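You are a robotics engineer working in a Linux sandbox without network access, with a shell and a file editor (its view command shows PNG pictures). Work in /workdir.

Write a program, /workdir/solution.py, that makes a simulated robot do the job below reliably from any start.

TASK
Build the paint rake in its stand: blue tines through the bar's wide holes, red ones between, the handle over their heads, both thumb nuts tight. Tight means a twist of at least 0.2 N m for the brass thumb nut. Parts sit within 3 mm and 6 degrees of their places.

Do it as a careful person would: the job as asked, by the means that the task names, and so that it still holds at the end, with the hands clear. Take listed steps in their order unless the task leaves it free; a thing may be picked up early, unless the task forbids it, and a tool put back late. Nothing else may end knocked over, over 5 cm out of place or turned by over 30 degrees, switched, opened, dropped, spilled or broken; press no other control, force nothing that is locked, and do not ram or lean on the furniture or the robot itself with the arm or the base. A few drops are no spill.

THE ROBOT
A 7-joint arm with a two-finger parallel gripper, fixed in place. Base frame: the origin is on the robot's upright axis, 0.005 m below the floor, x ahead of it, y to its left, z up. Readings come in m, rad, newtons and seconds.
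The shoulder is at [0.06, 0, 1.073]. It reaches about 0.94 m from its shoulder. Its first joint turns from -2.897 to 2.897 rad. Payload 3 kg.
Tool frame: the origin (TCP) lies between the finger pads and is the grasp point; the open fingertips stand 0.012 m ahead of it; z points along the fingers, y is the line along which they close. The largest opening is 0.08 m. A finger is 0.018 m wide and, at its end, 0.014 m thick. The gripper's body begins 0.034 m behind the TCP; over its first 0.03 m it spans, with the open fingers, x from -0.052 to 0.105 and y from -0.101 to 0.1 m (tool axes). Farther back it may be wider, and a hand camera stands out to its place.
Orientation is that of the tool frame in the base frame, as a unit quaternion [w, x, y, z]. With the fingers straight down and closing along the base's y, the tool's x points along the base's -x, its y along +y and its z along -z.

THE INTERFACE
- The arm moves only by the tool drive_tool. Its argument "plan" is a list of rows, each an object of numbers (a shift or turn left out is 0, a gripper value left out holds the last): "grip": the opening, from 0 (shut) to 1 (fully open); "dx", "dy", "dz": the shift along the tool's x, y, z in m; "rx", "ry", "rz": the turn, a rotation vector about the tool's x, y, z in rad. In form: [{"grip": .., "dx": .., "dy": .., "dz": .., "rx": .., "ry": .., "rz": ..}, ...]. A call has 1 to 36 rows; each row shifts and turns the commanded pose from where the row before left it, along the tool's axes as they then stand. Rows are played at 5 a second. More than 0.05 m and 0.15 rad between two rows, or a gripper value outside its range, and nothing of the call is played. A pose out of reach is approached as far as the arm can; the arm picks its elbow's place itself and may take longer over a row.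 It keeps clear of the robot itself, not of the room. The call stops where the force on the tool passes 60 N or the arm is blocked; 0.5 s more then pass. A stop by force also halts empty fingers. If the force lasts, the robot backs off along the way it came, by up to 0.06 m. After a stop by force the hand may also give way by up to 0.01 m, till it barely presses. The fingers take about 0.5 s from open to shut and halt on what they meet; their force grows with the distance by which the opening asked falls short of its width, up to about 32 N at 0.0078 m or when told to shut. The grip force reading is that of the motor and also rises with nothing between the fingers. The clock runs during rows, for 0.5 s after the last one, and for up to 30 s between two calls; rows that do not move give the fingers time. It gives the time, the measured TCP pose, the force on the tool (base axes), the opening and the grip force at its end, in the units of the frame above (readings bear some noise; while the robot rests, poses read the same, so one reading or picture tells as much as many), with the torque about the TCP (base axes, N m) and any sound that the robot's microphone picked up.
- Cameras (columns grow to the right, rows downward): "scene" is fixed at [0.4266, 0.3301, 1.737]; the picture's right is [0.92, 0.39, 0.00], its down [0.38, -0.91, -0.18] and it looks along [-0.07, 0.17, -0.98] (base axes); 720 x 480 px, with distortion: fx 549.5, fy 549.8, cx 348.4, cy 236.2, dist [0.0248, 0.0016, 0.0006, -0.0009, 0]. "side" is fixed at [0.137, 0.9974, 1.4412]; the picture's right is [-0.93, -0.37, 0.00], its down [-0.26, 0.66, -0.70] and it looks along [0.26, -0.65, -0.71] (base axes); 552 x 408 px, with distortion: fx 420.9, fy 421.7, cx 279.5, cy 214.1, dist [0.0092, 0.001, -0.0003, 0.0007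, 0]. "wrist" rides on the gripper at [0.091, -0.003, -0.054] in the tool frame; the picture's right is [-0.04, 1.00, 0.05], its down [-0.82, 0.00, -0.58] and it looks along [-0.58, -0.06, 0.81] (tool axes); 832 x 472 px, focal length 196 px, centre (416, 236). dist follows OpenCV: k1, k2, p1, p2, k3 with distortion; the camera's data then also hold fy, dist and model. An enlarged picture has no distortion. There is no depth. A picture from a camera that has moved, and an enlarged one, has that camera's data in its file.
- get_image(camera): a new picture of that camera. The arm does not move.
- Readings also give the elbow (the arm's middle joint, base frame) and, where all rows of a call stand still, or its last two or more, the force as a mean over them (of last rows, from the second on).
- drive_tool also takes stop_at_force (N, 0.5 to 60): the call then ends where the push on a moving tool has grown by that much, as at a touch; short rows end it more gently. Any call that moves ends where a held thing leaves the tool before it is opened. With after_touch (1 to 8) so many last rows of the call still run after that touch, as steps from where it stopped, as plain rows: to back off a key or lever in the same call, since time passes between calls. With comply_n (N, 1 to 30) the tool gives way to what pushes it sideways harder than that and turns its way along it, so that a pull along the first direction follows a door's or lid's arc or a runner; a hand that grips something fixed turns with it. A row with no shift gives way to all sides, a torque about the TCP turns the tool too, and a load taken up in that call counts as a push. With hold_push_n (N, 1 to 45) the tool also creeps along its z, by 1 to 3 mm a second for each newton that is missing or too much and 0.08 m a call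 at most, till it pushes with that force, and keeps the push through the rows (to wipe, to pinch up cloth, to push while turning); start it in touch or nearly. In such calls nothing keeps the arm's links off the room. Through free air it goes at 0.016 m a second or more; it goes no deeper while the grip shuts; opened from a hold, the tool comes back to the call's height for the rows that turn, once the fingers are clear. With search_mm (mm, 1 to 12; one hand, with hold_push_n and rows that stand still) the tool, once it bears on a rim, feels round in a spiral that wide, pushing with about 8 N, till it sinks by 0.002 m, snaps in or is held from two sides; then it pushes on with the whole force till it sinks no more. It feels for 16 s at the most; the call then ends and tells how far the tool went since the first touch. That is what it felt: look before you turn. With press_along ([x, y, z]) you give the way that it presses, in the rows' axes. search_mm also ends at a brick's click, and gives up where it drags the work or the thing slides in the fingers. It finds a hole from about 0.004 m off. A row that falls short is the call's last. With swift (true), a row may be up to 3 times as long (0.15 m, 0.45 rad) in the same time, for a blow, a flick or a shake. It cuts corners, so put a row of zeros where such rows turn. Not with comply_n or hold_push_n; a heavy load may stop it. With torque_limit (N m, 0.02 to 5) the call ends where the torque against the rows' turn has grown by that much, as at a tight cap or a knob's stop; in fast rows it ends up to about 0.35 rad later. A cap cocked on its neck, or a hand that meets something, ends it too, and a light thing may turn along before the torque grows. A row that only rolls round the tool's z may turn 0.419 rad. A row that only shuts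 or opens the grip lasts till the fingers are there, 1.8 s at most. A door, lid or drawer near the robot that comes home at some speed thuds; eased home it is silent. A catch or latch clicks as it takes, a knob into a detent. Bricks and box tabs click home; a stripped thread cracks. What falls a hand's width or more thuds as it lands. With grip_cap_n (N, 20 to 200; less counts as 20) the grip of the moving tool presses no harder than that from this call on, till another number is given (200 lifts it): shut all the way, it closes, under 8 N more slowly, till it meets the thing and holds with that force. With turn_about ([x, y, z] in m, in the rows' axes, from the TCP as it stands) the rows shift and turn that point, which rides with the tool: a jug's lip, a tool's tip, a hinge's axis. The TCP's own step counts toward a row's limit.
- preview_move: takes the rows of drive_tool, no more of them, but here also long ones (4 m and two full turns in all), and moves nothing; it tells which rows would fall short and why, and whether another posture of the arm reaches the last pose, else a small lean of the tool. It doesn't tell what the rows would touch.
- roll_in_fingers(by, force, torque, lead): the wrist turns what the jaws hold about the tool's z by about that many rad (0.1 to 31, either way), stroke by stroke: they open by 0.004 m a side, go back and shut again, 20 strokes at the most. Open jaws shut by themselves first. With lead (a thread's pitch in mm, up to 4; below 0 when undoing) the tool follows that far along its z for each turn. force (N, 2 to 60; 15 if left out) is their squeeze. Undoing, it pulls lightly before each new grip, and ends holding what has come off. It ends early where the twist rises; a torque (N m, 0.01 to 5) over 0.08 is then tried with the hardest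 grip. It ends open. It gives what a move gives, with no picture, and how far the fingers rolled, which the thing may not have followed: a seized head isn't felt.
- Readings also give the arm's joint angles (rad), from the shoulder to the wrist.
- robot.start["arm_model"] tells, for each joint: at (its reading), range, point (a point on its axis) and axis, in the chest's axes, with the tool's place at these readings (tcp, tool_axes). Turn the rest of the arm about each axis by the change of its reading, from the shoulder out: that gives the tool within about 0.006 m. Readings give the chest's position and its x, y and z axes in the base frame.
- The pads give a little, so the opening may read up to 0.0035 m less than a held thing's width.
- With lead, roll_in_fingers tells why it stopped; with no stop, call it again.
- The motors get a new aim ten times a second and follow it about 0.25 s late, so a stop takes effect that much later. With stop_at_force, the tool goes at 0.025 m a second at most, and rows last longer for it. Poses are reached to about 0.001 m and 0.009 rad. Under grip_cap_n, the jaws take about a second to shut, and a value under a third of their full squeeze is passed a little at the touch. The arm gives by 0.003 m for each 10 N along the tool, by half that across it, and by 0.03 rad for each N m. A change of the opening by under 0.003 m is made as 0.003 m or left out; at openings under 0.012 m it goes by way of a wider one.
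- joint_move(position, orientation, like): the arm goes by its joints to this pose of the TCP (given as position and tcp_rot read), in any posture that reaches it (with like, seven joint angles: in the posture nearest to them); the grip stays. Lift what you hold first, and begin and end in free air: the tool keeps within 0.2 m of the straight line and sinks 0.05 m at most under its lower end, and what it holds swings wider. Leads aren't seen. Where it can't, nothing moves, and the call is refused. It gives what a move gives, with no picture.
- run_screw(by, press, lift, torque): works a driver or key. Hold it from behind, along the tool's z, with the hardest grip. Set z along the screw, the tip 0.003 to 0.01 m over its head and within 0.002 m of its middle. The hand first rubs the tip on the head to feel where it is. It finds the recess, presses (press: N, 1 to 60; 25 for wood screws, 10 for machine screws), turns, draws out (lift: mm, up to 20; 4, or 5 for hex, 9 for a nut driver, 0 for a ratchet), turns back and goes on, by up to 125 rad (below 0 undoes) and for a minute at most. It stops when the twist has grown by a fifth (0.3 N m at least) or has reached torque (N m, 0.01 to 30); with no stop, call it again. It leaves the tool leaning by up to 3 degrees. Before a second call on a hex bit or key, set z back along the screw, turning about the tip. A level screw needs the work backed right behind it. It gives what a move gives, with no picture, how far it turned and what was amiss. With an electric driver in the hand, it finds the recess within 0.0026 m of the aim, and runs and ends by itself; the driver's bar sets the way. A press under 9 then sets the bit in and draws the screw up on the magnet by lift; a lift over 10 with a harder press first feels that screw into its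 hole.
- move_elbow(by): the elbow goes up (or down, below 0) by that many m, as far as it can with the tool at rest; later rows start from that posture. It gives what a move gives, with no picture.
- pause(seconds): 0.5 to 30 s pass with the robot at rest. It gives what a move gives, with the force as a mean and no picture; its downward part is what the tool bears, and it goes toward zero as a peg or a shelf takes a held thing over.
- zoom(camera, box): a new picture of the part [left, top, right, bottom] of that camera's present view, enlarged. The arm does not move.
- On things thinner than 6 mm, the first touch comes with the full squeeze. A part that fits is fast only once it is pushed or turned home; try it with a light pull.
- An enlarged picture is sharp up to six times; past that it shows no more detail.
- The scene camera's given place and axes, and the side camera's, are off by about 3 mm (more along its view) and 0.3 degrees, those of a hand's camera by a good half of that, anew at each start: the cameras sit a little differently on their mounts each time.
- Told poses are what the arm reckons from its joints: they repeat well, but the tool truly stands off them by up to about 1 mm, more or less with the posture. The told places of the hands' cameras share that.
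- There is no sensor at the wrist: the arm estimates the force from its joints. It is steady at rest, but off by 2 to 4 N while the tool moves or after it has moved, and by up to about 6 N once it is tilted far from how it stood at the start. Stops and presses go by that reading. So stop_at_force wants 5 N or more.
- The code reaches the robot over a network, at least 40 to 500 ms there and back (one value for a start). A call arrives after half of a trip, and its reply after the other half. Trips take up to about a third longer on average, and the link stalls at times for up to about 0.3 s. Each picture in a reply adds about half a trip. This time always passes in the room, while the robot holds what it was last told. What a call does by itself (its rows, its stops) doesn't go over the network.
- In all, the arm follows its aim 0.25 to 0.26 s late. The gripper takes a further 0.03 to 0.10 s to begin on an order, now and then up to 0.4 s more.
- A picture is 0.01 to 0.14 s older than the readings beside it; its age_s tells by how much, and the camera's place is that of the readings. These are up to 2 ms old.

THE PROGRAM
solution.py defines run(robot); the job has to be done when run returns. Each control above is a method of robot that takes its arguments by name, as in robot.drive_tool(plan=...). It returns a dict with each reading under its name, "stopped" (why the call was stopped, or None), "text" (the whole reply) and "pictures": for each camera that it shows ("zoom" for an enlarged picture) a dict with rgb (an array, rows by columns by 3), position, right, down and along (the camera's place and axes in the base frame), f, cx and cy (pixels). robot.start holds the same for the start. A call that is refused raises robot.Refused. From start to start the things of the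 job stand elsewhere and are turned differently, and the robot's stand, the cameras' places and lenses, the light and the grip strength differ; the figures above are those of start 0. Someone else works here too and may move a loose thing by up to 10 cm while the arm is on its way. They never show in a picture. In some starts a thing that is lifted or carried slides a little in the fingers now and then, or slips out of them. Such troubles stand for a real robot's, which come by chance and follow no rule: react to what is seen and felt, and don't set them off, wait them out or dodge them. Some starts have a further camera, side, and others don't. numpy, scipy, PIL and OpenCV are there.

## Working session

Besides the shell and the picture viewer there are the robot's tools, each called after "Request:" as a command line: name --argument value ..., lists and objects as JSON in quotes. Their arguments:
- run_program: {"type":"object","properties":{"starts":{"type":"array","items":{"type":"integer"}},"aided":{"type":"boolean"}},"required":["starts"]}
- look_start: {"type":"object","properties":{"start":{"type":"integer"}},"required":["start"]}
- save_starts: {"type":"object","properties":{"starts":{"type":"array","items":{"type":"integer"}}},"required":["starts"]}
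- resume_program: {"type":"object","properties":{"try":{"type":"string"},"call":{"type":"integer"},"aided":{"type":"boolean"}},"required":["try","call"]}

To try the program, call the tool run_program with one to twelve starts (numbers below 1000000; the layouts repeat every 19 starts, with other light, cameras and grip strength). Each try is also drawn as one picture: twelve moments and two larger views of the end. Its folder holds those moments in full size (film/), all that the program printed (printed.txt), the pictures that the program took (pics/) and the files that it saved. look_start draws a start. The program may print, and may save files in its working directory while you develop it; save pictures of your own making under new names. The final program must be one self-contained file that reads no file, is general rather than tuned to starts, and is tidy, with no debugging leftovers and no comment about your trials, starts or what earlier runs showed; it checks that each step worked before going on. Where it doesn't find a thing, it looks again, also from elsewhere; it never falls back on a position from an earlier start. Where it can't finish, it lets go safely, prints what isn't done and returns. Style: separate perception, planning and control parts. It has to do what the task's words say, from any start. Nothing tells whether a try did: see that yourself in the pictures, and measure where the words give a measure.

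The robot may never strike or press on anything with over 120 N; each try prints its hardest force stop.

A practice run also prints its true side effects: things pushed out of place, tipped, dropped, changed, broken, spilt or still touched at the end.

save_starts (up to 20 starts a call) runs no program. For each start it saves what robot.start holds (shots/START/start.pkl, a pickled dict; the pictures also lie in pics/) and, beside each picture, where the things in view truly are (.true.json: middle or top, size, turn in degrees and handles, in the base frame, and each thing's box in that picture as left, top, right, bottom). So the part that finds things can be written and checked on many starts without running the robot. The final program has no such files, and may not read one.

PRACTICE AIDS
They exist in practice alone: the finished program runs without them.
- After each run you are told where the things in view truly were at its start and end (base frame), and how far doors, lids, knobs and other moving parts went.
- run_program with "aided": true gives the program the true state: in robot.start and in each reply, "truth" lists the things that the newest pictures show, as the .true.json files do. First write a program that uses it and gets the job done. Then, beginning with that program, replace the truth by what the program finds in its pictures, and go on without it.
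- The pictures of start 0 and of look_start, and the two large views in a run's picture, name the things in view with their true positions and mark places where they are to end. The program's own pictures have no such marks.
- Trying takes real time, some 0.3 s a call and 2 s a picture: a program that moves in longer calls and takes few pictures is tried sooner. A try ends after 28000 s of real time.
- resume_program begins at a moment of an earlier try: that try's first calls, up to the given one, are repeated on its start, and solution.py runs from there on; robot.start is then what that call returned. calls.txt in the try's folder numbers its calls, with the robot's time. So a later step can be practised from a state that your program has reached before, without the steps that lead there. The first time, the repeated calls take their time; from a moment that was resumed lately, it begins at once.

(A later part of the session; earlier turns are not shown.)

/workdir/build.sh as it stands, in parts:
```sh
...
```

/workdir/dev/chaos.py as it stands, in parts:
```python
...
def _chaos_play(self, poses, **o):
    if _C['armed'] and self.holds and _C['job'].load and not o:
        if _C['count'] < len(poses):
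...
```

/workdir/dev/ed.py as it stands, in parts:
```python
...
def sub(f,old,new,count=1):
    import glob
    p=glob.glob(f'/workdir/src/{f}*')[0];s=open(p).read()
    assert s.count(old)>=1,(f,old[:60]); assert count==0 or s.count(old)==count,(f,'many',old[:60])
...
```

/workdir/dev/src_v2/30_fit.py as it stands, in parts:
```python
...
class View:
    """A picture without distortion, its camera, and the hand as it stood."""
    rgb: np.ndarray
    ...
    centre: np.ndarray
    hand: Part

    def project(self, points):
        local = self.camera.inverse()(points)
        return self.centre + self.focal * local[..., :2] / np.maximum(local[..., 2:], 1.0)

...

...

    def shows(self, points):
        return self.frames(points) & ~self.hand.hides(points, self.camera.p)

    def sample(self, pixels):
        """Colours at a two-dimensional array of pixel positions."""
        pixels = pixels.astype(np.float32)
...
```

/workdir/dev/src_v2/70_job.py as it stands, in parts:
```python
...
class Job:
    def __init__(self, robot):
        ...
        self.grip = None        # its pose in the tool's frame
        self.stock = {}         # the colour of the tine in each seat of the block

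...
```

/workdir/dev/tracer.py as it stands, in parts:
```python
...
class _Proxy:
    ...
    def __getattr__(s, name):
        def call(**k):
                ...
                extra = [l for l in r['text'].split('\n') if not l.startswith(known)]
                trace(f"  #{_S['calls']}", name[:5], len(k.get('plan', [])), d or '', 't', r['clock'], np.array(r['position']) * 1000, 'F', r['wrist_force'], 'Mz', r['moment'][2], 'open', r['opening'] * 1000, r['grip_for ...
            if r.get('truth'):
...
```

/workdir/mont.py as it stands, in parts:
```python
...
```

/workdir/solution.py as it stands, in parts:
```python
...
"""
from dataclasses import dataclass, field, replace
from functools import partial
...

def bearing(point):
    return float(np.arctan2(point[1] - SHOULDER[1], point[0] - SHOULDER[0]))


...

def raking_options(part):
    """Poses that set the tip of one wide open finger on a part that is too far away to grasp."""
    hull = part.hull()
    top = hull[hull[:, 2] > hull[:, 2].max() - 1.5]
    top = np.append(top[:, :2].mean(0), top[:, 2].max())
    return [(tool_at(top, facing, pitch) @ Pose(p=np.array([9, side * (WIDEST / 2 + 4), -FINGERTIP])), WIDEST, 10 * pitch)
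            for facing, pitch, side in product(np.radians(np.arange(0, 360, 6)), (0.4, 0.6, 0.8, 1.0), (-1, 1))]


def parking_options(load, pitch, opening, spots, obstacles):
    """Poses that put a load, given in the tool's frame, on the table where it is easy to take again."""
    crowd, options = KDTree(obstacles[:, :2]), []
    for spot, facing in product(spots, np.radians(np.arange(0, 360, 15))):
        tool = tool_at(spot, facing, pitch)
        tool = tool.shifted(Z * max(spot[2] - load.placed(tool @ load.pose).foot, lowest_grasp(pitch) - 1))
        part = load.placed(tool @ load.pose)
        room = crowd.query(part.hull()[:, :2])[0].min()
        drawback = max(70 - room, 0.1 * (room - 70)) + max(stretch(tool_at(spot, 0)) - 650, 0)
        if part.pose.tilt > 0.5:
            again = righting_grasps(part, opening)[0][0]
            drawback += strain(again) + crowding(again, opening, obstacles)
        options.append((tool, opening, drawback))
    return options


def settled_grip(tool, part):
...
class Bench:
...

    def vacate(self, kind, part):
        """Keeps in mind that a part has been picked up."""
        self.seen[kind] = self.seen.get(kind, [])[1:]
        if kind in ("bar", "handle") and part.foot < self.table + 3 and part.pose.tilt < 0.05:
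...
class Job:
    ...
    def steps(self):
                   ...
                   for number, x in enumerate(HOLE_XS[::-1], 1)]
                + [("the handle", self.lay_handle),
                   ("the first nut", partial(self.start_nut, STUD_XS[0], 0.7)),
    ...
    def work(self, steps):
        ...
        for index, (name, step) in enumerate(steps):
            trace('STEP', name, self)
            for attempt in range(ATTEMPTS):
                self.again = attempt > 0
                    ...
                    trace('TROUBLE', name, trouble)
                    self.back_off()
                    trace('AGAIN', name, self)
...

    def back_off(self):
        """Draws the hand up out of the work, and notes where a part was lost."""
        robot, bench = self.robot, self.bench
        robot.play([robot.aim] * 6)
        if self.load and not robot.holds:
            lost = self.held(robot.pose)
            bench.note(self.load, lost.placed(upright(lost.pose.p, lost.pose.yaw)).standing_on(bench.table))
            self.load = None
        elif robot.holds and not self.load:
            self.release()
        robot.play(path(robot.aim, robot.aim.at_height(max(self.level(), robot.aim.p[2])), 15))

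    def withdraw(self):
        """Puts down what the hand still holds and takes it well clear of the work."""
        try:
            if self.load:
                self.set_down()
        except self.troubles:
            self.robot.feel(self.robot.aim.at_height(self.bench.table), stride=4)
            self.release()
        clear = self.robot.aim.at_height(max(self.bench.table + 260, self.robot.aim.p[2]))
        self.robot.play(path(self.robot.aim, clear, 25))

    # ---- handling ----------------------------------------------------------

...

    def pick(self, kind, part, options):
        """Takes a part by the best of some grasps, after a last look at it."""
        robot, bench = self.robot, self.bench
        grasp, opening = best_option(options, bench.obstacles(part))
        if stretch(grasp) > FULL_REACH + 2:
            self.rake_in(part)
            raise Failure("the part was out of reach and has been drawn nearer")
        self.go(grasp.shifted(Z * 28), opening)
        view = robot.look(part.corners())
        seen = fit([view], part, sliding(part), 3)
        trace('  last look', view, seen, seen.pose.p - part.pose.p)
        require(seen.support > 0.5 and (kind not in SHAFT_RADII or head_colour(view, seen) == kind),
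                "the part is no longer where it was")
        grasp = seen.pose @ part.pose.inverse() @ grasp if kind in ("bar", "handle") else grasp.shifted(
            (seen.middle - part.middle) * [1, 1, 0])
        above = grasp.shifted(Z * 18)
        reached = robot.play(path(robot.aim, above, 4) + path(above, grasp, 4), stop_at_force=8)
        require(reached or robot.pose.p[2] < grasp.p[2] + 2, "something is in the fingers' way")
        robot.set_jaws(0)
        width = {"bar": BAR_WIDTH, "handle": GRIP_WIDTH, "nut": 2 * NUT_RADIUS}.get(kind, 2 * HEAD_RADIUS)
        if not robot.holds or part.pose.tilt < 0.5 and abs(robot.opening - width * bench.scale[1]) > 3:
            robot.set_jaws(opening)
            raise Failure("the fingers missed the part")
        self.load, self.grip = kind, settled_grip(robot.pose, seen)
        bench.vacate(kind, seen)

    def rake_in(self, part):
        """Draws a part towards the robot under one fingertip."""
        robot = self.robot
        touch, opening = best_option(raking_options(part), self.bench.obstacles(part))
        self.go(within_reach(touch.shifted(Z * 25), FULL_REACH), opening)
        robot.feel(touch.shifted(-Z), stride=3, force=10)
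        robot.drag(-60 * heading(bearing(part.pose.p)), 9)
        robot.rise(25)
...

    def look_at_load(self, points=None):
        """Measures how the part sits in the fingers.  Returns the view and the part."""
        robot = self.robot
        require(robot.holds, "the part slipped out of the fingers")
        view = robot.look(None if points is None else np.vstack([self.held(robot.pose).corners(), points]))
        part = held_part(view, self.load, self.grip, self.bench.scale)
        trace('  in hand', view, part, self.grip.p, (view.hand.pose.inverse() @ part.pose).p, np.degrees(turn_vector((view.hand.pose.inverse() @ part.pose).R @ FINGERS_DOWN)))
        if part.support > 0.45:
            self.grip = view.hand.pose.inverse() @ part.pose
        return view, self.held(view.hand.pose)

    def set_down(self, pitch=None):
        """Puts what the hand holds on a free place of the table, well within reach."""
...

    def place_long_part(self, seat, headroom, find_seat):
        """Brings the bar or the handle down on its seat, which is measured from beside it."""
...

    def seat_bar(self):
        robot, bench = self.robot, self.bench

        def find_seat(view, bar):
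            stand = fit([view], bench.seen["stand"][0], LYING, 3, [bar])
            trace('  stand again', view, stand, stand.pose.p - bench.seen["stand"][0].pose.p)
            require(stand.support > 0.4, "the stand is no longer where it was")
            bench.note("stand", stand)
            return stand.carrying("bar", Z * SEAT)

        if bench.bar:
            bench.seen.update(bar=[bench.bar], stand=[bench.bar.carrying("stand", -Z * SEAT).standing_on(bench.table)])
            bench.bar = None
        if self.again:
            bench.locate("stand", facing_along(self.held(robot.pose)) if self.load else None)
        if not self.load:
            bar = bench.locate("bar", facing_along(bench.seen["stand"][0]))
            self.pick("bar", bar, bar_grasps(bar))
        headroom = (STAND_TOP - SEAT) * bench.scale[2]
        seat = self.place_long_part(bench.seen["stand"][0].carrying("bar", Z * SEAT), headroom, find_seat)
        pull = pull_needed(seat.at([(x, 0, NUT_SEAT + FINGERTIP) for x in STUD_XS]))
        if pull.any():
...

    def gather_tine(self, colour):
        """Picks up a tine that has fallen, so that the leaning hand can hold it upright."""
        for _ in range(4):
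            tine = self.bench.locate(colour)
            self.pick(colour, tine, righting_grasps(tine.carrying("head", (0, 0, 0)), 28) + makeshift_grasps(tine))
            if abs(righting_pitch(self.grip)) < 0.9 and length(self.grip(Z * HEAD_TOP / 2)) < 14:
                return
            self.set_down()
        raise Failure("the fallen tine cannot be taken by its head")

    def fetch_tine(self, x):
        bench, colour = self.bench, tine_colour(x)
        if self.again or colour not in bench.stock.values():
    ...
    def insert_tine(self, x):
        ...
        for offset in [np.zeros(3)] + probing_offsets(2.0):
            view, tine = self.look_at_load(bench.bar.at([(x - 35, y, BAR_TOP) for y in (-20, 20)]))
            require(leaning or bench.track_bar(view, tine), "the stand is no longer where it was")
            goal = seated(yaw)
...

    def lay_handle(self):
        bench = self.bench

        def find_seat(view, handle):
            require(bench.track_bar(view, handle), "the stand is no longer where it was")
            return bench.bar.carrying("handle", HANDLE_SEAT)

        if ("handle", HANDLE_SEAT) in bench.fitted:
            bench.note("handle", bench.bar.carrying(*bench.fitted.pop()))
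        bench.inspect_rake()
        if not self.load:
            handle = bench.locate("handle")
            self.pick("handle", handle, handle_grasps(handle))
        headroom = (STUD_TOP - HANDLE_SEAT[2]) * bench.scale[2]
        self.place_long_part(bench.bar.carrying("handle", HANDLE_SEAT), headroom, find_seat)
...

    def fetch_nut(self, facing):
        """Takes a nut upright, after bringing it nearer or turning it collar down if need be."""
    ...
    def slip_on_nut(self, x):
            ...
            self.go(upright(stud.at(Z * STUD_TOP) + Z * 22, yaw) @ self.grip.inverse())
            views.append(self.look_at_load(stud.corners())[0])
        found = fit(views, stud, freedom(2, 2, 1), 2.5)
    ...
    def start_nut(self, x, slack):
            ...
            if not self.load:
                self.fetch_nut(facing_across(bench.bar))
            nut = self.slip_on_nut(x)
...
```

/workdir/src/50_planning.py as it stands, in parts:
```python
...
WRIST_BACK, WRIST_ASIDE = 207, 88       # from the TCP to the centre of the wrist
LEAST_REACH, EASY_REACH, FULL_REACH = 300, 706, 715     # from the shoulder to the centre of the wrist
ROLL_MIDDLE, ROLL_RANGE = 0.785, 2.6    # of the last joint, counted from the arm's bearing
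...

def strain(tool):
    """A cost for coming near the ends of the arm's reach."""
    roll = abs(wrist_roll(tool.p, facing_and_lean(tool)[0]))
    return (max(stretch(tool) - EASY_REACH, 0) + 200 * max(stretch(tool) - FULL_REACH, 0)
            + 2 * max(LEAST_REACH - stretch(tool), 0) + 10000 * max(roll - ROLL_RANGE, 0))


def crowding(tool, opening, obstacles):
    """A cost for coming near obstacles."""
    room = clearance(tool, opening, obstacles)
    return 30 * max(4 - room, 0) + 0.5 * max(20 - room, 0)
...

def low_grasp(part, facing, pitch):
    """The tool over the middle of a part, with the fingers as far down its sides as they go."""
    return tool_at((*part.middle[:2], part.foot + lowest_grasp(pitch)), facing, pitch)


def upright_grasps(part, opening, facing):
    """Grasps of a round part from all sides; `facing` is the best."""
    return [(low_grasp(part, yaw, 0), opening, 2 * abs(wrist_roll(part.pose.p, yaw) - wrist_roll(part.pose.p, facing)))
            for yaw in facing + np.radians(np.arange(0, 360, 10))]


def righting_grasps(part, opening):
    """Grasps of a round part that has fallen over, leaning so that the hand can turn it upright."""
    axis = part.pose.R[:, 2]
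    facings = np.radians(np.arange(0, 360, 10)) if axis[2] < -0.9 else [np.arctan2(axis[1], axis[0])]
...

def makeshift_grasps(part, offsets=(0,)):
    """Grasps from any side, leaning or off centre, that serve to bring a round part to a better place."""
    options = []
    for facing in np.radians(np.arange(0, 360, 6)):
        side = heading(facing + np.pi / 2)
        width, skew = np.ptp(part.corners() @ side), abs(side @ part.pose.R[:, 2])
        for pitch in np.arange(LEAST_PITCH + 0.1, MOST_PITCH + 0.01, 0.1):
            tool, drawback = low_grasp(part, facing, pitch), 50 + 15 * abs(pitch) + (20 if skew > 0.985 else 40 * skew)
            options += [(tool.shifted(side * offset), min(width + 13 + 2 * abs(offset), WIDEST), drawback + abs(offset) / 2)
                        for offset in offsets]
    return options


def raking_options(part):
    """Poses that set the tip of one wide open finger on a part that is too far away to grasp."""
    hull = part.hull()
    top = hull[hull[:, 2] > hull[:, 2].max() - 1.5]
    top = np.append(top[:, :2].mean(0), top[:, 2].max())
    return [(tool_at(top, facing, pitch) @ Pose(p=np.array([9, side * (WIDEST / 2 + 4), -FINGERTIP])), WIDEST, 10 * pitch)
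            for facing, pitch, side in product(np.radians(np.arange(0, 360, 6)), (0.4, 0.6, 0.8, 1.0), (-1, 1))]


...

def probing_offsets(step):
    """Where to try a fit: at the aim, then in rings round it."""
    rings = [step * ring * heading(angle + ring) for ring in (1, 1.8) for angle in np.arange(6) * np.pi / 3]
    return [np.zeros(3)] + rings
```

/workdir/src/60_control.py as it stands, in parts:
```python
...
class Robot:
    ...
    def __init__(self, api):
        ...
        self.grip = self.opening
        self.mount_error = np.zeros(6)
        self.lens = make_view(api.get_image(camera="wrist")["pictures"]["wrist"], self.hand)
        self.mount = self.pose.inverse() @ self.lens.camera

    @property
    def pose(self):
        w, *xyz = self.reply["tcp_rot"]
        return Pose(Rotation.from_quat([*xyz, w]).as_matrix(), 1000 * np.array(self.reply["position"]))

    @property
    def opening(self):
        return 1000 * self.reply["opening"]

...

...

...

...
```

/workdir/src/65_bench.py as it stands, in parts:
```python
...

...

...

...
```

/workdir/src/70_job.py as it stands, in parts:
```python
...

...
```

```bash
cd /workdir && cat > /tmp/t.py <<'E'
exec(open('dev/tools.py').read())
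import re
def wrist_centre(tool):
    axis = tool.R[:, 2]
    flange = tool.p - WRIST_BACK * axis - SHOULDER
    return flange - WRIST_ASIDE * unit(flange - (flange @ axis) * axis)
def forearm(tool):
    c=wrist_centre(tool);r=length(c)
    dip=np.arccos(np.clip((r*r+393**2-327**2)/(2*r*393),-1,1))+0.21
    return turn(dip*unit(np.cross(Z,c)))@unit(c)
for run in ('018_start9','018_start6','018_start8','016_start15'):
  R=Run(run);q=None;last=None
  for l in open(R.d+'/log.txt'):
    m=re.search(r' q \[(.*?)\]',l)
    if m:q=np.array(m.group(1).split(),float)
    m=re.search(r'rec (\d+)\]',l)
    if m and q is not None:
        t=Pose(*R.rec[int(m.group(1))]['hand'][:2]);f,lean=facing_and_lean(t)
        if length(lean)>0.2 and (last is None or length(t.p-last)>20):
            last=t.p
            arm=turn(-lean)@forearm(t);sw=wrap(np.arctan2(arm[1],arm[0])-bearing(t.p))
            print(run,m.group(1),'lean %.2f'%length(lean),'inplane %.2f side %.2f'%(arm@heading(bearing(t.p)),arm@heading(bearing(t.p)+1.57)),'q',q,'q7 simple %.2f model %.2f'%(-0.785-wrist_roll(t.p,f),-0.785-wrist_roll(t.p,f)+sw))
E
python3 /tmp/t.py
```

```text
018_start9 3 lean 0.35 inplane 0.60 side -0.35 q [ 0.07  2.18 -0.33] q7 simple 0.11 model -0.41
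018_start9 4 lean 0.35 inplane 0.77 side 0.30 q [-0.03  1.98  0.63] q7 simple 0.31 model 0.68
018_start9 101 lean 0.80 inplane -0.59 side 0.16 q [-0.01  1.98 -0.37] q7 simple -2.93 model -0.05
018_start9 102 lean 0.65 inplane -0.18 side -0.25 q [-0.2   1.96  1.24] q7 simple -0.37 model -2.58
018_start6 3 lean 0.35 inplane 0.75 side -0.30 q [ 0.6   1.91 -0.02] q7 simple 0.15 model -0.24
018_start6 4 lean 0.35 inplane 0.90 side 0.25 q [0.4  1.61 0.66] q7 simple 0.31 model 0.58
018_start6 45 lean 0.39 inplane 0.16 side -0.15 q [ 0.42  2.12 -0.33] q7 simple -0.36 model -1.13
018_start6 50 lean 0.80 inplane -0.57 side 0.20 q [ 0.38  2.27 -0.65] q7 simple -2.87 model -0.08
018_start6 51 lean 0.71 inplane 0.35 side -0.52 q [ 0.87  1.84 -1.27] q7 simple -0.89 model -1.88
018_start6 75 lean 0.80 inplane -0.48 side -0.14 q [-0.21  2.23 -2.76] q7 simple -3.33 model -6.18
018_start6 76 lean 0.67 inplane 0.55 side -0.52 q [ 0.86  1.72 -1.38] q7 simple -1.11 model -1.87
018_start6 103 lean 0.60 inplane 0.35 side 0.03 q [ 0.52  1.02 -2.65] q7 simple -3.08 model -2.98
018_start8 3 lean 0.35 inplane 0.82 side -0.30 q [ 0.01  2.08 -0.29] q7 simple 0.01 model -0.34
018_start8 4 lean 0.35 inplane 0.87 side 0.28 q [0.17 1.98 0.49] q7 simple 0.21 model 0.52
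018_start8 119 lean 0.80 inplane -0.37 side 0.28 q [-0.24  2.18 -0.83] q7 simple -2.79 model -0.30
016_start15 24 lean 0.50 inplane 0.44 side 0.18 q [-0.09  0.94 -2.46] q7 simple -2.74 model -2.35
```

```bash
cd /workdir && cp -r src dev/src_v3 && cat > /tmp/e.py <<'E'
exec(open('/workdir/dev/ed.py').read())
# ---- views know the load
sub('30','''    """A picture without distortion, its camera, and the hand as it stood."""''','''    """A picture without distortion, its camera, the hand as it stood, and what that held."""''')
sub('30','''    hand: Part

''','''    hand: Part
    load: Part = None

''')
fun('30','shows','''
    def shows(self, points):
        hidden = [part.hides(points, self.camera.p) for part in (self.hand, self.load) if part]
        return self.frames(points) & ~np.any(hidden, axis=0)
''')
# ---- planning
sub('50','''LEAST_REACH, EASY''','''UPPER_ARM, FOREARM, FOREARM_KINK = 327, 393, 0.21
LEAST_REACH, EASY''')
fun('50','stretch','''
def wrist_centre(tool):
    """Where the wrist's centre lies from the shoulder."""
    axis = tool.R[:, 2]
    behind = tool.p - WRIST_BACK * axis - SHOULDER
    return behind - WRIST_ASIDE * unit(behind - (behind @ axis) * axis)


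def stretch(tool):
    return length(wrist_centre(tool))


def forearm(centre):
    """The forearm's direction with the elbow up."""
    cosine = (centre @ centre + FOREARM ** 2 - UPPER_ARM ** 2) / (2 * length(centre) * FOREARM)
    return turn((np.arccos(np.clip(cosine, -1, 1)) + FOREARM_KINK) * unit(np.cross(Z, centre))) @ unit(centre)
''')
fun('50','strain','''
def strain(tool):
    """A cost for coming near the ends of the arm's reach or of its last joint, or near a straight wrist."""
    (facing, lean), centre = facing_and_lean(tool), wrist_centre(tool)
    bend, aside, _ = turn(-Z * bearing(tool.p)) @ turn(-lean) @ forearm(centre)
    rolls = wrist_roll(tool.p, facing) - np.array([0, np.arctan2(aside, max(bend, 0.3))])
    reach = length(centre)
    excesses = (reach - EASY_REACH, reach - FULL_REACH, LEAST_REACH - reach, max(abs(rolls)) - ROLL_RANGE, 0.2 - bend)
    return np.maximum(excesses, 0) @ (1, 200, 2, 10000, 300)
''')
fun('50','low_grasp','''
def low_grasp(part, facing, pitch):
    """The tool over the middle of a part, with the fingers as far down its sides as they go."""
    return tool_at((*part.middle[:2], part.foot + lowest_grasp(pitch)), facing, pitch)


def unlike(options, tools):
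    """The options, with a drawback for resembling some poses of the tool."""
    def resemblance(tool, other):
        return length(tool.p - other.p) < 20 and np.trace(tool.R.T @ other.R) > 1 + 2 * np.cos(0.5)

    return [(tool, opening, drawback + 60 * sum(resemblance(tool, other) for other in tools))
            for tool, opening, drawback in options]
''')
fun('50','makeshift_grasps','''
def makeshift_grasps(part, offsets=(0,)):
    """Grasps from any side, leaning or off centre, that serve to bring a round part to a better place."""
    corners, options = part.corners(), []
    spot = np.append(part.middle[:2], part.foot)
    for facing in np.radians(np.arange(0, 360, 6)):
        side = heading(facing + np.pi / 2)
        width, skew = np.ptp(corners @ side), abs(side @ part.pose.R[:, 2])
        for pitch, offset in product(np.arange(LEAST_PITCH + 0.1, MOST_PITCH + 0.01, 0.1), offsets):
            options.append((tool_at(spot + side * offset + Z * lowest_grasp(pitch), facing, pitch),
                            min(width + 13 + 2 * abs(offset), WIDEST),
                            50 + 15 * abs(pitch) + (20 if skew > 0.985 else 40 * skew) + abs(offset) / 2))
    return options


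def fallen_tine_grasps(tine):
    head = tine.carrying("head", (0, 0, 0))
    return righting_grasps(head, 28) + makeshift_grasps(tine) + [
        (tool, opening, drawback) for tool, opening, drawback in makeshift_grasps(head, (0, -12, 12))
        if abs(tool.R[:, 1] @ tine.pose.R[:, 2]) < 0.65]
''')
fun('50','probing_offsets','''
def probing_offsets(step):
    """Where to try a fit: at the aim, then on opposite sides of it in two rings."""
    return [np.zeros(3)] + [side * step * radius * heading(start + third * np.pi / 3)
                            for (radius, start), third, side in product(((1, 0), (1.8, 0.5)), range(3), (1, -1))]
''')
# ---- robot
sub('60','''        self.mount_error = np.zeros(6)
''','''        self.home = self.joints
        self.mount_error = np.zeros(6)
''')
sub('60','''    @property
    def opening(self):''','''    @property
    def joints(self):
        return list(self.reply["joint angles"])

    @property
    def contorted(self):
        """Whether the wrist has turned over, which it may do where it passes its straight position."""
        return abs(self.joints[4]) > 1.6 or self.joints[5] < 0

    @property
    def opening(self):''')
fun('60','travel','''
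    def travel(self, goal, level, opening=None):
        """Goes up to at least `level`, across, and gently down to the goal."""
        level = max(level, min(self.aim.p[2], goal.p[2]))
        up, over = (pose.at_height(max(level, pose.p[2])) for pose in (self.aim, goal))
        if opening is not None and opening > self.grip + 1 and self.aim.p[2] < level - 5:
            self.move(up)
        self.move(up, over, opening=opening)
        require(level <= goal.p[2] or self.feel(goal, stride=10, force=15), "something is in the hand's way")

    def straighten(self, height):
        """Brings the arm back to the kind of posture in which it started, with the tool upright."""
        goal = within_reach(tool_at(self.aim.at_height(height).p, facing_and_lean(self.aim)[0]), 600)
        like = [bearing(goal.p), *self.home[1:6], -ROLL_MIDDLE - wrist_roll(goal.p, facing_and_lean(goal)[0])]
        self.reply = self.api.joint_move(position=(goal.p / 1000).tolist(), like=like,
                                         orientation=np.roll(Rotation.from_matrix(goal.R).as_quat(), 1).tolist())
        self.aim = self.pose
''')
# ---- bench
sub('65','''        self.stock = {} ''','''        self.load = None            # the kind of part in the fingers
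        self.grip = None            # its pose in the tool's frame
        self.stock = {} ''')
fun('65','level','''
    def held(self, tool=None):
        """The part in the fingers, with the tool where it is or at another pose."""
        return Part(SHAPES[self.load], (tool or self.robot.pose) @ self.grip, self.scale)

    def level(self, *goals):
        """The height at which the hand and its load clear the work, turned as now or as at the goals."""
        hangs = [FINGERTIP]
        for tool in (self.robot.aim, *goals):
            hangs.append(tool.p[2] - tool(CAMERA.corners())[:, 2].min())
            hangs.append(tool.p[2] - self.held(tool).foot - 10 * (self.load != "nut") if self.load else 0)
        near = self.clutter[np.linalg.norm((self.clutter - self.middle)[:, :2], axis=1) < 250]
        rake_top = self.table + (SEAT + BAR_TOP + HEAD_TOP + GRIP_TOP) * self.scale[2]
        return near[:, 2].max(initial=rake_top) + max(hangs) + 5

    def go(self, goal, opening=None):
        self.robot.travel(goal, self.level(goal), opening)

    def look(self, points=None, margin=12):
        """A view past the part in the fingers."""
        view = self.robot.look(points, margin)
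        return replace(view, load=self.held(view.hand.pose) if self.load else None)
''')
fun('65','look_at','''
    def look_at(self, points, facing, height, ahead=0.25, margin=12):
        """Takes the camera above some points and returns a view of them."""
        target = np.append(points[:, :2].mean(0), points[:, 2].min())
        height = max(height, self.level(tool_at(target, facing)) - target[2])
        self.go(viewpoint(target, facing, height, ahead), None if self.load else WIDEST)
        return self.look(points, margin)
''')
sub('65','''                yield self.robot.look()
''','''                yield self.look()
''')
# ---- job
import glob,re
p=glob.glob('/workdir/src/70*')[0]
for n in ('held','level','go'): fun('70',n,'')
sub('70','''        self.load = None        # the kind of part in the fingers
        self.grip = None        # its pose in the tool's frame
''','''        self.blocked = []       # grasps that the fingers did not get down to
''')
s=open(p).read()
s=re.sub(r'self\.held\((self\.)?robot\.pose\)','self.held()',s)
s=re.sub(r'self\.(load|grip|held|level|go)\b',r'self.bench.\1',s)
# use the local alias where a method has one
parts=re.split(r'(?m)^(?=    def )',s)
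parts=[(lambda h,b:h+b.replace('self.bench.','bench.'))(*re.match(r'(.*?\bbench\b[\w, ]* = [^\n]*self\.bench[^.][^\n]*\n?)(.*)',q,re.S).groups()) if re.search(r'\bbench\b[\w, ]* = [^\n]*self\.bench[^.]',q) else q for q in parts]
open(p,'w').write(''.join(parts))
E
python3 /tmp/e.py && grep -n 'self.bench' src/70_job.py | cut -c1-140
```

```text
13:        self.bench = Bench(robot)
19:        return ([("finding the parts", self.bench.survey), ("the bar in the stand", self.seat_bar)]
47:        robot, bench = self.robot, self.bench
60:            if self.bench.load:
63:            self.robot.feel(self.robot.aim.at_height(self.bench.table), stride=4)
65:        clear = self.robot.aim.at_height(max(self.bench.table + 260, self.robot.aim.p[2]))
72:        robot, bench = self.robot, self.bench
99:        touch, opening = best_option(raking_options(part), self.bench.obstacles(part))
100:        self.bench.go(within_reach(touch.shifted(Z * 25), FULL_REACH), opening)
107:        self.bench.load = None
113:        view = robot.look(None if points is None else np.vstack([self.bench.held().corners(), points]))
114:        part = held_part(view, self.bench.load, self.bench.grip, self.bench.scale)
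115:        trace('  in hand', view, part, self.bench.grip.p, (view.hand.pose.inverse() @ part.pose).p, np.degrees(turn_vector((view.hand.po
117:            self.bench.grip = view.hand.pose.inverse() @ part.pose
118:        return view, self.bench.held(view.hand.pose)
122:        robot, bench = self.robot, self.bench
141:            seat = turned_towards(seat, self.bench.held().pose.yaw)
144:            beside = (seat.pose @ self.bench.grip.inverse()).shifted(Z * (headroom + 15) - 55 * heading(facing_across(seat)))
147:            goal = (seat.pose @ self.bench.grip.inverse()).shifted(offset)
149:            robot.settle(goal.shifted(Z * (headroom + 3)), self.bench.grip([(-110, 0, 0), (110, 0, 0)]), 0.45)
161:        robot, bench = self.robot, self.bench
195:        robot, bench = self.robot, self.bench
213:            tine = self.bench.locate(colour)
215:            if abs(righting_pitch(self.bench.grip)) < 0.9 and length(self.bench.grip(Z * HEAD_TOP / 2)) < 14:
221:        bench, colour = self.bench, tine_colour(x)
233:        robot, bench = self.robot, self.bench
262:        robot, bench = self.robot, self.bench
274:        robot, bench = self.robot, self.bench
275:        if self.bench.load:
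293:        bench = self.bench
301:        bench = self.bench
323:        return 2 * (NUT_RADIUS * self.bench.scale[0] + gap)
328:            nut = self.bench.locate("nut")
332:            if abs(righting_pitch(self.bench.grip)) < 0.05 and abs(self.bench.grip.R[1, 2]) < 0.1:
333:                self.bench.grip = Pose(FINGERS_DOWN, self.bench.grip.p * Z)
335:            self.set_down(righting_pitch(self.bench.grip))
340:        robot, bench = self.robot, self.bench
366:        return free_arc(nut.pose.p + Z * NUT_GRASP, self.round_nut(4), self.bench.obstacles(nut))
373:        trace('  nut on stud', view, nut, 'gap', self.bench.bar.pose.inverse()(nut.pose.p)[2] - NUT_SEAT * nut.scale[2], view.hand.pose.
378:        seat = self.bench.bar.carrying("nut", (x, 0, NUT_SEAT))
379:        facing = np.clip(facing_across(self.bench.bar) + 1.0, *self.arc_round(seat))
380:        self.bench.go(tool_at(seat.pose.p + Z * 42, facing), self.round_nut(4))
396:        bench, nut = self.bench, None
433:            self.bench.inspect_rake()
440:        robot, bench = self.robot, self.bench
```

```bash
cd /workdir && cat > /tmp/e.py <<'E'
exec(open('/workdir/dev/ed.py').read())
fun('50','fallen_tine_grasps','''
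def fallen_tine_grasps(tine):
    head = tine.carrying("head", (0, 0, 0))
    beside_shaft = [option for option in makeshift_grasps(head, (0, -12, 12))
                    if abs(option[0].R[:, 1] @ tine.pose.R[:, 2]) < 0.65]
    return righting_grasps(head, 28) + makeshift_grasps(tine) + beside_shaft
''')
fun('50','raking_options','''
def raking_options(part):
    """Poses that set the tip of one wide open finger on a part that cannot be grasped where it lies."""
    hull = part.hull()
    top = hull[hull[:, 2] > hull[:, 2].max() - 1.5]
    top = np.append(top[:, :2].mean(0), top[:, 2].max())
    options = []
    for facing, pitch, side in product(all_round(6), (-0.4, 0, 0.4, 0.6, 0.8, 1.0), (-1, 1)):
        fingertip = np.array([-9 * np.sign(pitch), side * (WIDEST / 2 + 4), FINGERTIP])
        options.append((tool_at(top, facing, pitch) @ Pose(p=-fingertip), WIDEST, 10 * abs(pitch)))
    return options


def raking_shift(part, spots, obstacles):
    """The shift that takes a part into the open, within reach and towards places known to be on the table."""
    crowd, table = KDTree(obstacles[:, :2]), KDTree(spots or [SHOULDER])

    def cost(shift):
        way = np.linspace(part.middle, part.middle + shift, 7)
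        rooms = crowd.query(way[:, :2])[0]
        return (max(60 - rooms[-1], 0) + 10 * max(min(rooms[0], 25) - rooms.min(), 0)
                + 2 * max(stretch(tool_at(way[-1], 0)) - 650, 0) + 0.5 * table.query(way[-1])[0])

    return min((60 * heading(angle) for angle in all_round(15)), key=cost)
''')
sub('50','''def bearing(point):''','''def all_round(degrees):
    return np.radians(np.arange(0, 360, degrees))


def bearing(point):''')
import re,glob
for f in ('50','70'):
    p=glob.glob(f'/workdir/src/{f}*')[0];s=open(p).read()
    s=re.sub(r'np\.radians\(np\.arange\(0, 360, (\d+)\)\)',r'all_round(\1)',s);open(p,'w').write(s)
sub('70','''            trace('STEP', name, self)
''','''            self.blocked = []
            trace('STEP', name, self)
''')
fun('70','back_off','''
    def back_off(self):
        """Draws the hand up out of the work, and notes where a part was lost."""
        robot, bench = self.robot, self.bench
        robot.play([robot.aim] * 6)
        if bench.load and not robot.holds:
            lost = bench.held()
            bench.note(bench.load, lost.placed(upright(lost.pose.p, lost.pose.yaw)).standing_on(bench.table))
            bench.load = None
        elif robot.holds and not bench.load:
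            self.release()
        robot.play(path(robot.aim, robot.aim.at_height(max(bench.level(), robot.aim.p[2])), 15))
        if robot.contorted:
            with suppress(robot.api.Refused):
                robot.straighten(bench.level() + 200)
''')
sub('10','from dataclasses','from contextlib import suppress\nfrom dataclasses')
fun('70','withdraw','''
    def withdraw(self):
        """Puts down what the hand still holds and takes it well clear of the work."""
        robot, bench = self.robot, self.bench
        try:
            if bench.load:
                self.set_down()
        except self.troubles:
            robot.feel(robot.aim.at_height(bench.table), stride=4)
            self.release()
        robot.play(path(robot.aim, robot.aim.at_height(max(bench.table + 260, robot.aim.p[2])), 25))
''')
fun('70','pick','''
    def pick(self, kind, part, options):
        """Takes a part by the best of some grasps, after a last look at it."""
        robot, bench = self.robot, self.bench
        obstacles = bench.obstacles(part)
        grasp, opening = best_option(unlike(options, self.blocked), obstacles)
        hemmed_in = len(self.blocked) >= (1 if clearance(grasp, opening, obstacles) < 0 else 3)
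        if stretch(grasp) > FULL_REACH + 2 or hemmed_in and part.foot < bench.table + 15:
            self.rake_out(part)
            raise Failure("the part could not be grasped where it lay and has been drawn aside")
        self.blocked.append(grasp)
        bench.go(grasp.shifted(Z * 28), opening)
        view = robot.look(part.corners())
        seen = fit([view], part, sliding(part), 3)
        trace('  last look', view, seen, seen.pose.p - part.pose.p)
        if seen.support < 0.5 or kind in SHAFT_RADII and head_colour(view, seen) != kind:
            self.blocked.pop()
            raise Failure("the part is no longer where it was")
        if kind in ("bar", "handle"):
            grasp = seen.pose @ part.pose.inverse() @ grasp
        else:
            grasp = grasp.shifted((seen.middle - part.middle) * [1, 1, 0])
        above = grasp.shifted(Z * 18)
        reached = robot.play(path(robot.aim, above, 4) + path(above, grasp, 4), stop_at_force=8)
        require(reached or robot.pose.p[2] < grasp.p[2] + 2, "something is in the fingers' way")
        robot.set_jaws(0)
        width = {"bar": BAR_WIDTH, "handle": GRIP_WIDTH, "nut": 2 * NUT_RADIUS}.get(kind, 2 * HEAD_RADIUS)
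        if not robot.holds or part.pose.tilt < 0.5 and abs(robot.opening - width * bench.scale[1]) > 3:
            robot.set_jaws(opening)
            raise Failure("the fingers missed the part")
        self.blocked = []
        bench.take(kind, seen)
''')
fun('70','rake_in','''
    def rake_out(self, part):
        """Draws a part to a better place under one fingertip."""
        robot, bench = self.robot, self.bench
        obstacles = bench.obstacles(part)
        touch, opening = best_option(raking_options(part), obstacles)
        bench.go(within_reach(touch.shifted(Z * 25), FULL_REACH), opening)
        robot.feel(touch.shifted(-Z), stride=3, force=10)
        require(robot.pose.p[2] < touch.p[2] + 4, "something is in the hand's way")
        robot.drag(raking_shift(part, bench.spots, obstacles), 9)
        robot.rise(25)
        self.blocked = []
''')
fun('70','look_at_load','''
    def look_at_load(self, points=None):
        """Measures how the part sits in the fingers.  Returns the view, which holds some points too."""
        robot, bench = self.robot, self.bench
        require(robot.holds, "the part slipped out of the fingers")
        view = robot.look(None if points is None else np.vstack([bench.held().corners(), points]))
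        part = held_part(view, bench.load, bench.grip, bench.scale)
        trace('  in hand', view, part, bench.grip.p, (view.hand.pose.inverse() @ part.pose).p, np.degrees(turn_vector((view.hand.pose.inverse() @ part.pose).R @ FINGERS_DOWN)))
        if part.support > 0.45:
            bench.grip = view.hand.pose.inverse() @ part.pose
        return replace(view, load=bench.held(view.hand.pose))
''')
fun('70','place_long_part','''
    def place_long_part(self, seat, headroom):
        """Brings the bar or the handle down on its seat.  Returns the seat, turned as the part is."""
        robot, bench = self.robot, self.bench
        seat = turned_towards(seat, facing_along(seat))
        for offset in probing_offsets(1.3)[:9]:
            bench.go((seat.pose @ bench.grip.inverse()).shifted(Z * (headroom + 20)))
            self.look_at_load()
            goal = seat.pose @ Pose(p=offset) @ bench.grip.inverse()
            robot.settle(goal.shifted(Z * (headroom + 3)), bench.grip([(-110, 0, 0), (110, 0, 0)]), 0.45)
            touched = not robot.feel(goal.shifted(-Z * 5), stride=1.5)
            trace('  down', robot.pose.p - goal.p, touched)
            self.look_at_load()
            if np.abs((bench.held().corners() - seat.corners())[:, 2]).max() < 3.5:
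                return seat
            require(touched, "the stand is no longer where it was")
            robot.move(robot.aim.at_height(goal.p[2] + headroom + 20), stride=10)
        raise Failure("the part does not go down on its seat")
''')
fun('70','seat_bar','''
    def seat_bar(self):
        robot, bench = self.robot, self.bench
        if bench.bar:
            bench.note("stand", bench.bar.carrying("stand", -Z * SEAT).standing_on(bench.table))
            bench.seen["bar"], bench.bar = [bench.bar], None
        if not bench.load:
            bar = bench.locate("bar")
            self.pick("bar", bar, bar_grasps(bar))
        seat = self.place_long_part(bench.locate("stand").carrying("bar", Z * SEAT), (STAND_TOP - SEAT) * bench.scale[2])
        pull = pull_needed(seat.at([(x, 0, NUT_SEAT + FINGERTIP) for x in STUD_XS]))
        if pull.any():
            robot.feel(robot.aim.shifted(pull), stride=0.4, force=40)
        seat = bench.held()
        self.release()
        bench.bar, bench.seen["stand"] = seat.placed(upright(seat.pose.p, seat.pose.yaw)), []
        bar = fit([bench.inspect_rake()], bench.bar, RESTING, 3)
        trace('bar seated', bar, bar.pose.p[2] - bench.table - SEAT * bench.scale[2])
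        require(np.abs(bar.at([(x, 0, -SEAT) for x in STUD_XS])[:, 2] - bench.table).max() < 3.5,
                "the bar lies on the stand's rim")
''')
fun('70','gather_tine','''
    def gather_tine(self, colour):
        """Picks up a tine that has fallen, so that the leaning hand can hold it upright."""
        bench = self.bench
        for _ in range(4):
            tine = bench.locate(colour)
            self.pick(colour, tine, fallen_tine_grasps(tine))
            if abs(righting_pitch(bench.grip)) < 0.9 and length(bench.grip(Z * HEAD_TOP / 2)) < 14:
                return
            self.set_down()
        raise Failure("the fallen tine cannot be taken by its head")
''')
sub('70','''            view, tine = self.look_at_load(''','''            view = self.look_at_load(''')
sub('70','bench.track_bar(view, tine)','bench.track_bar(view)')
sub('70','''        if self.bench.load:
            bench.inspect_rake()''','''        if bench.load:
            bench.inspect_rake()''')
fun('70','lay_handle','''
    def lay_handle(self):
        bench = self.bench
        if ("handle", HANDLE_SEAT) in bench.fitted:
            bench.note("handle", bench.bar.carrying(*bench.fitted.pop()))
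        if not bench.load:
            handle = bench.locate("handle")
            self.pick("handle", handle, handle_grasps(handle))
        bench.inspect_rake()
        self.place_long_part(bench.bar.carrying("handle", HANDLE_SEAT), (STUD_TOP - HANDLE_SEAT[2]) * bench.scale[2])
        self.release()
        bench.fitted.append(("handle", HANDLE_SEAT))
        require(self.handle_is_on(), "the handle does not lie on the tines' heads")
''')
fun('70','fetch_nut','''
    def fetch_nut(self):
        """Takes a nut upright, after bringing it nearer or turning it collar down if need be."""
        bench, opening = self.bench, self.round_nut(7)
        for _ in range(6):
            nut = bench.locate("nut")
            if nut.pose.tilt > 0.1:
                options = righting_grasps(nut, opening) + makeshift_grasps(nut)
            else:
                options = upright_grasps(nut, opening, facing_across(bench.bar))
                options += makeshift_grasps(nut, (0, -10, 10, -20, 20))
            self.pick("nut", nut, options)
            if abs(righting_pitch(bench.grip)) < 0.05 and abs(bench.grip.R[1, 2]) < 0.1:
                bench.grip = Pose(FINGERS_DOWN, bench.grip.p * Z)
                return
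            self.set_down(righting_pitch(bench.grip))
        raise Failure("the nut cannot be taken upright")
''')
sub('70','self.fetch_nut(facing_across(bench.bar))','self.fetch_nut()')
sub('70','self.look_at_load(stud.corners())[0]','self.look_at_load(stud.corners())')
sub('65','''    def vacate(self, kind, part):
        """Keeps in mind that a part has been picked up."""
''','''    def take(self, kind, part):
        """Keeps in mind that a part has been picked up, and that its place is free."""
        self.load, self.grip = kind, settled_grip(self.robot.pose, part)
''')
E
python3 /tmp/e.py && sed -i "s/np.array(r\['joint angles'\])\[\[2, 3, 6\]\]/np.array(r['joint angles'])[2:]/" dev/tracer.py && sed -i "s/_C\['job'\].load/_C['job'].bench.load/" dev/chaos.py && cat > dev/undef.py <<'E'
import ast,builtins,sys,re
s=open('/workdir/solution.py').read();t=ast.parse(s)
import symtable
top=symtable.symtable(s,'s','exec');g={x.get_name() for x in top.get_symbols() if x.is_assigned() or x.is_imported() or x.is_namespace()}|set(dir(builtins))
def walk(tb):
    for x in tb.get_symbols():
        if x.is_global() and x.is_referenced() and x.get_name() not in g: print('undefined',x.get_name(),'in',tb.get_name())
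        if tb.get_type()=='function' and x.is_local() and not x.is_referenced() and x.get_name() not in('_','self') and not any(x.get_name() in [y.get_name() for y in c.get_symbols()] for c in tb.get_children()): print('unused local',x.get_name(),'in',tb.get_name())
    for c in tb.get_children(): walk(c)
walk(top)
for n in ast.walk(t):
    if isinstance(n,(ast.FunctionDef,ast.ClassDef)) and not n.name.startswith('__') and len(re.findall(r'\b'+n.name+r'\b',s))<2: print('unused',n.name)
for n in g-set(dir(builtins)):
    if len(re.findall(r'\b'+n+r'\b',s))<2: print('unused',n)
cls={c.name.lower():{n.name for n in c.body if isinstance(n,ast.FunctionDef)}|{n.attr for n in ast.walk(c) if isinstance(n,ast.Attribute) and isinstance(n.ctx,ast.Store) and getattr(n.value,'id','')=='self'} for c in t.body if isinstance(c,ast.ClassDef)}
for c in t.body:
  if isinstance(c,ast.ClassDef) and c.name in('Robot','Bench','Job'):
    for n in ast.walk(c):
        if isinstance(n,ast.Attribute):
            o=getattr(n.value,'id',getattr(n.value,'attr',''));o=c.name.lower() if o=='self' else o
            if o in('robot','bench','job') and n.attr not in cls[o]: print('no attr',o,n.attr,n.lineno)
E
./build.sh dev && python3 dev/undef.py
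```

```text
unused local eye in outline
unused local .0 in genexpr
unused local eye in hides
unused local .0 in genexpr
unused local along in _search
unused local line in _search
unused local .0 in genexpr
unused local others in fit
unused local distance in fit
unused local .0 in genexpr
unused local s in lambda
unused local .0 in genexpr
unused local .0 in genexpr
unused local reach in calibrate
unused local v in misses
unused local .0 in genexpr
unused local .0 in genexpr
unused local view in edge_guesses
unused local grid in edge_guesses
unused local .0 in genexpr
unused local .0 in genexpr
unused local .0 in genexpr
unused local .0 in genexpr
unused local .0 in genexpr
unused local .0 in genexpr
unused local .0 in genexpr
unused local .0 in genexpr
unused local view in convincing
unused local kind in convincing
unused local free in confirmed
unused local .0 in genexpr
unused local .0 in genexpr
unused local cost in raised_points
unused local .0 in genexpr
unused local start in spin
unused local middle in calibration_poses
unused local .0 in genexpr
unused local .0 in genexpr
unused local tools in unlike
unused local .0 in genexpr
unused local part in upright_grasps
unused local opening in upright_grasps
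unused local opening in righting_grasps
unused local steepest in righting_grasps
unused local .0 in genexpr
unused local opening in free_arc
unused local obstacles in free_arc
unused local step in probing_offsets
unused local stride in move
unused local .0 in genexpr
unused local kinds in rake
unused local .0 in genexpr
unused local tried in guesses
unused local .0 in genexpr
unused local facing in set_down
unused local .0 in genexpr
unused local .0 in genexpr
unused local guess in nut_on_stud
unused local .0 in genexpr
unused local .0 in genexpr
unused local .0 in genexpr
unused local .0 in genexpr
unused local .0 in genexpr
unused local .0 in genexpr
unused local known in call
unused local .0 in genexpr
```

```bash
cd /workdir && sed -i '/unused local/d' dev/undef.py && cat > /tmp/e.py <<'E'
exec(open('/workdir/dev/ed.py').read())
sub('65',''' - 10 * (self.load != "nut") if self.load''',''' if self.load''')
sub('60','''        up, over = (pose.at_height(max(level, pose.p[2])) for pose in (self.aim, goal))
''','''        up, over = (within_reach(pose.at_height(level), FULL_REACH) if pose.p[2] < level else pose
                    for pose in (self.aim, goal))
''')
E
python3 /tmp/e.py && ./build.sh dev && python3 dev/undef.py
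```

```text
(no output)
```

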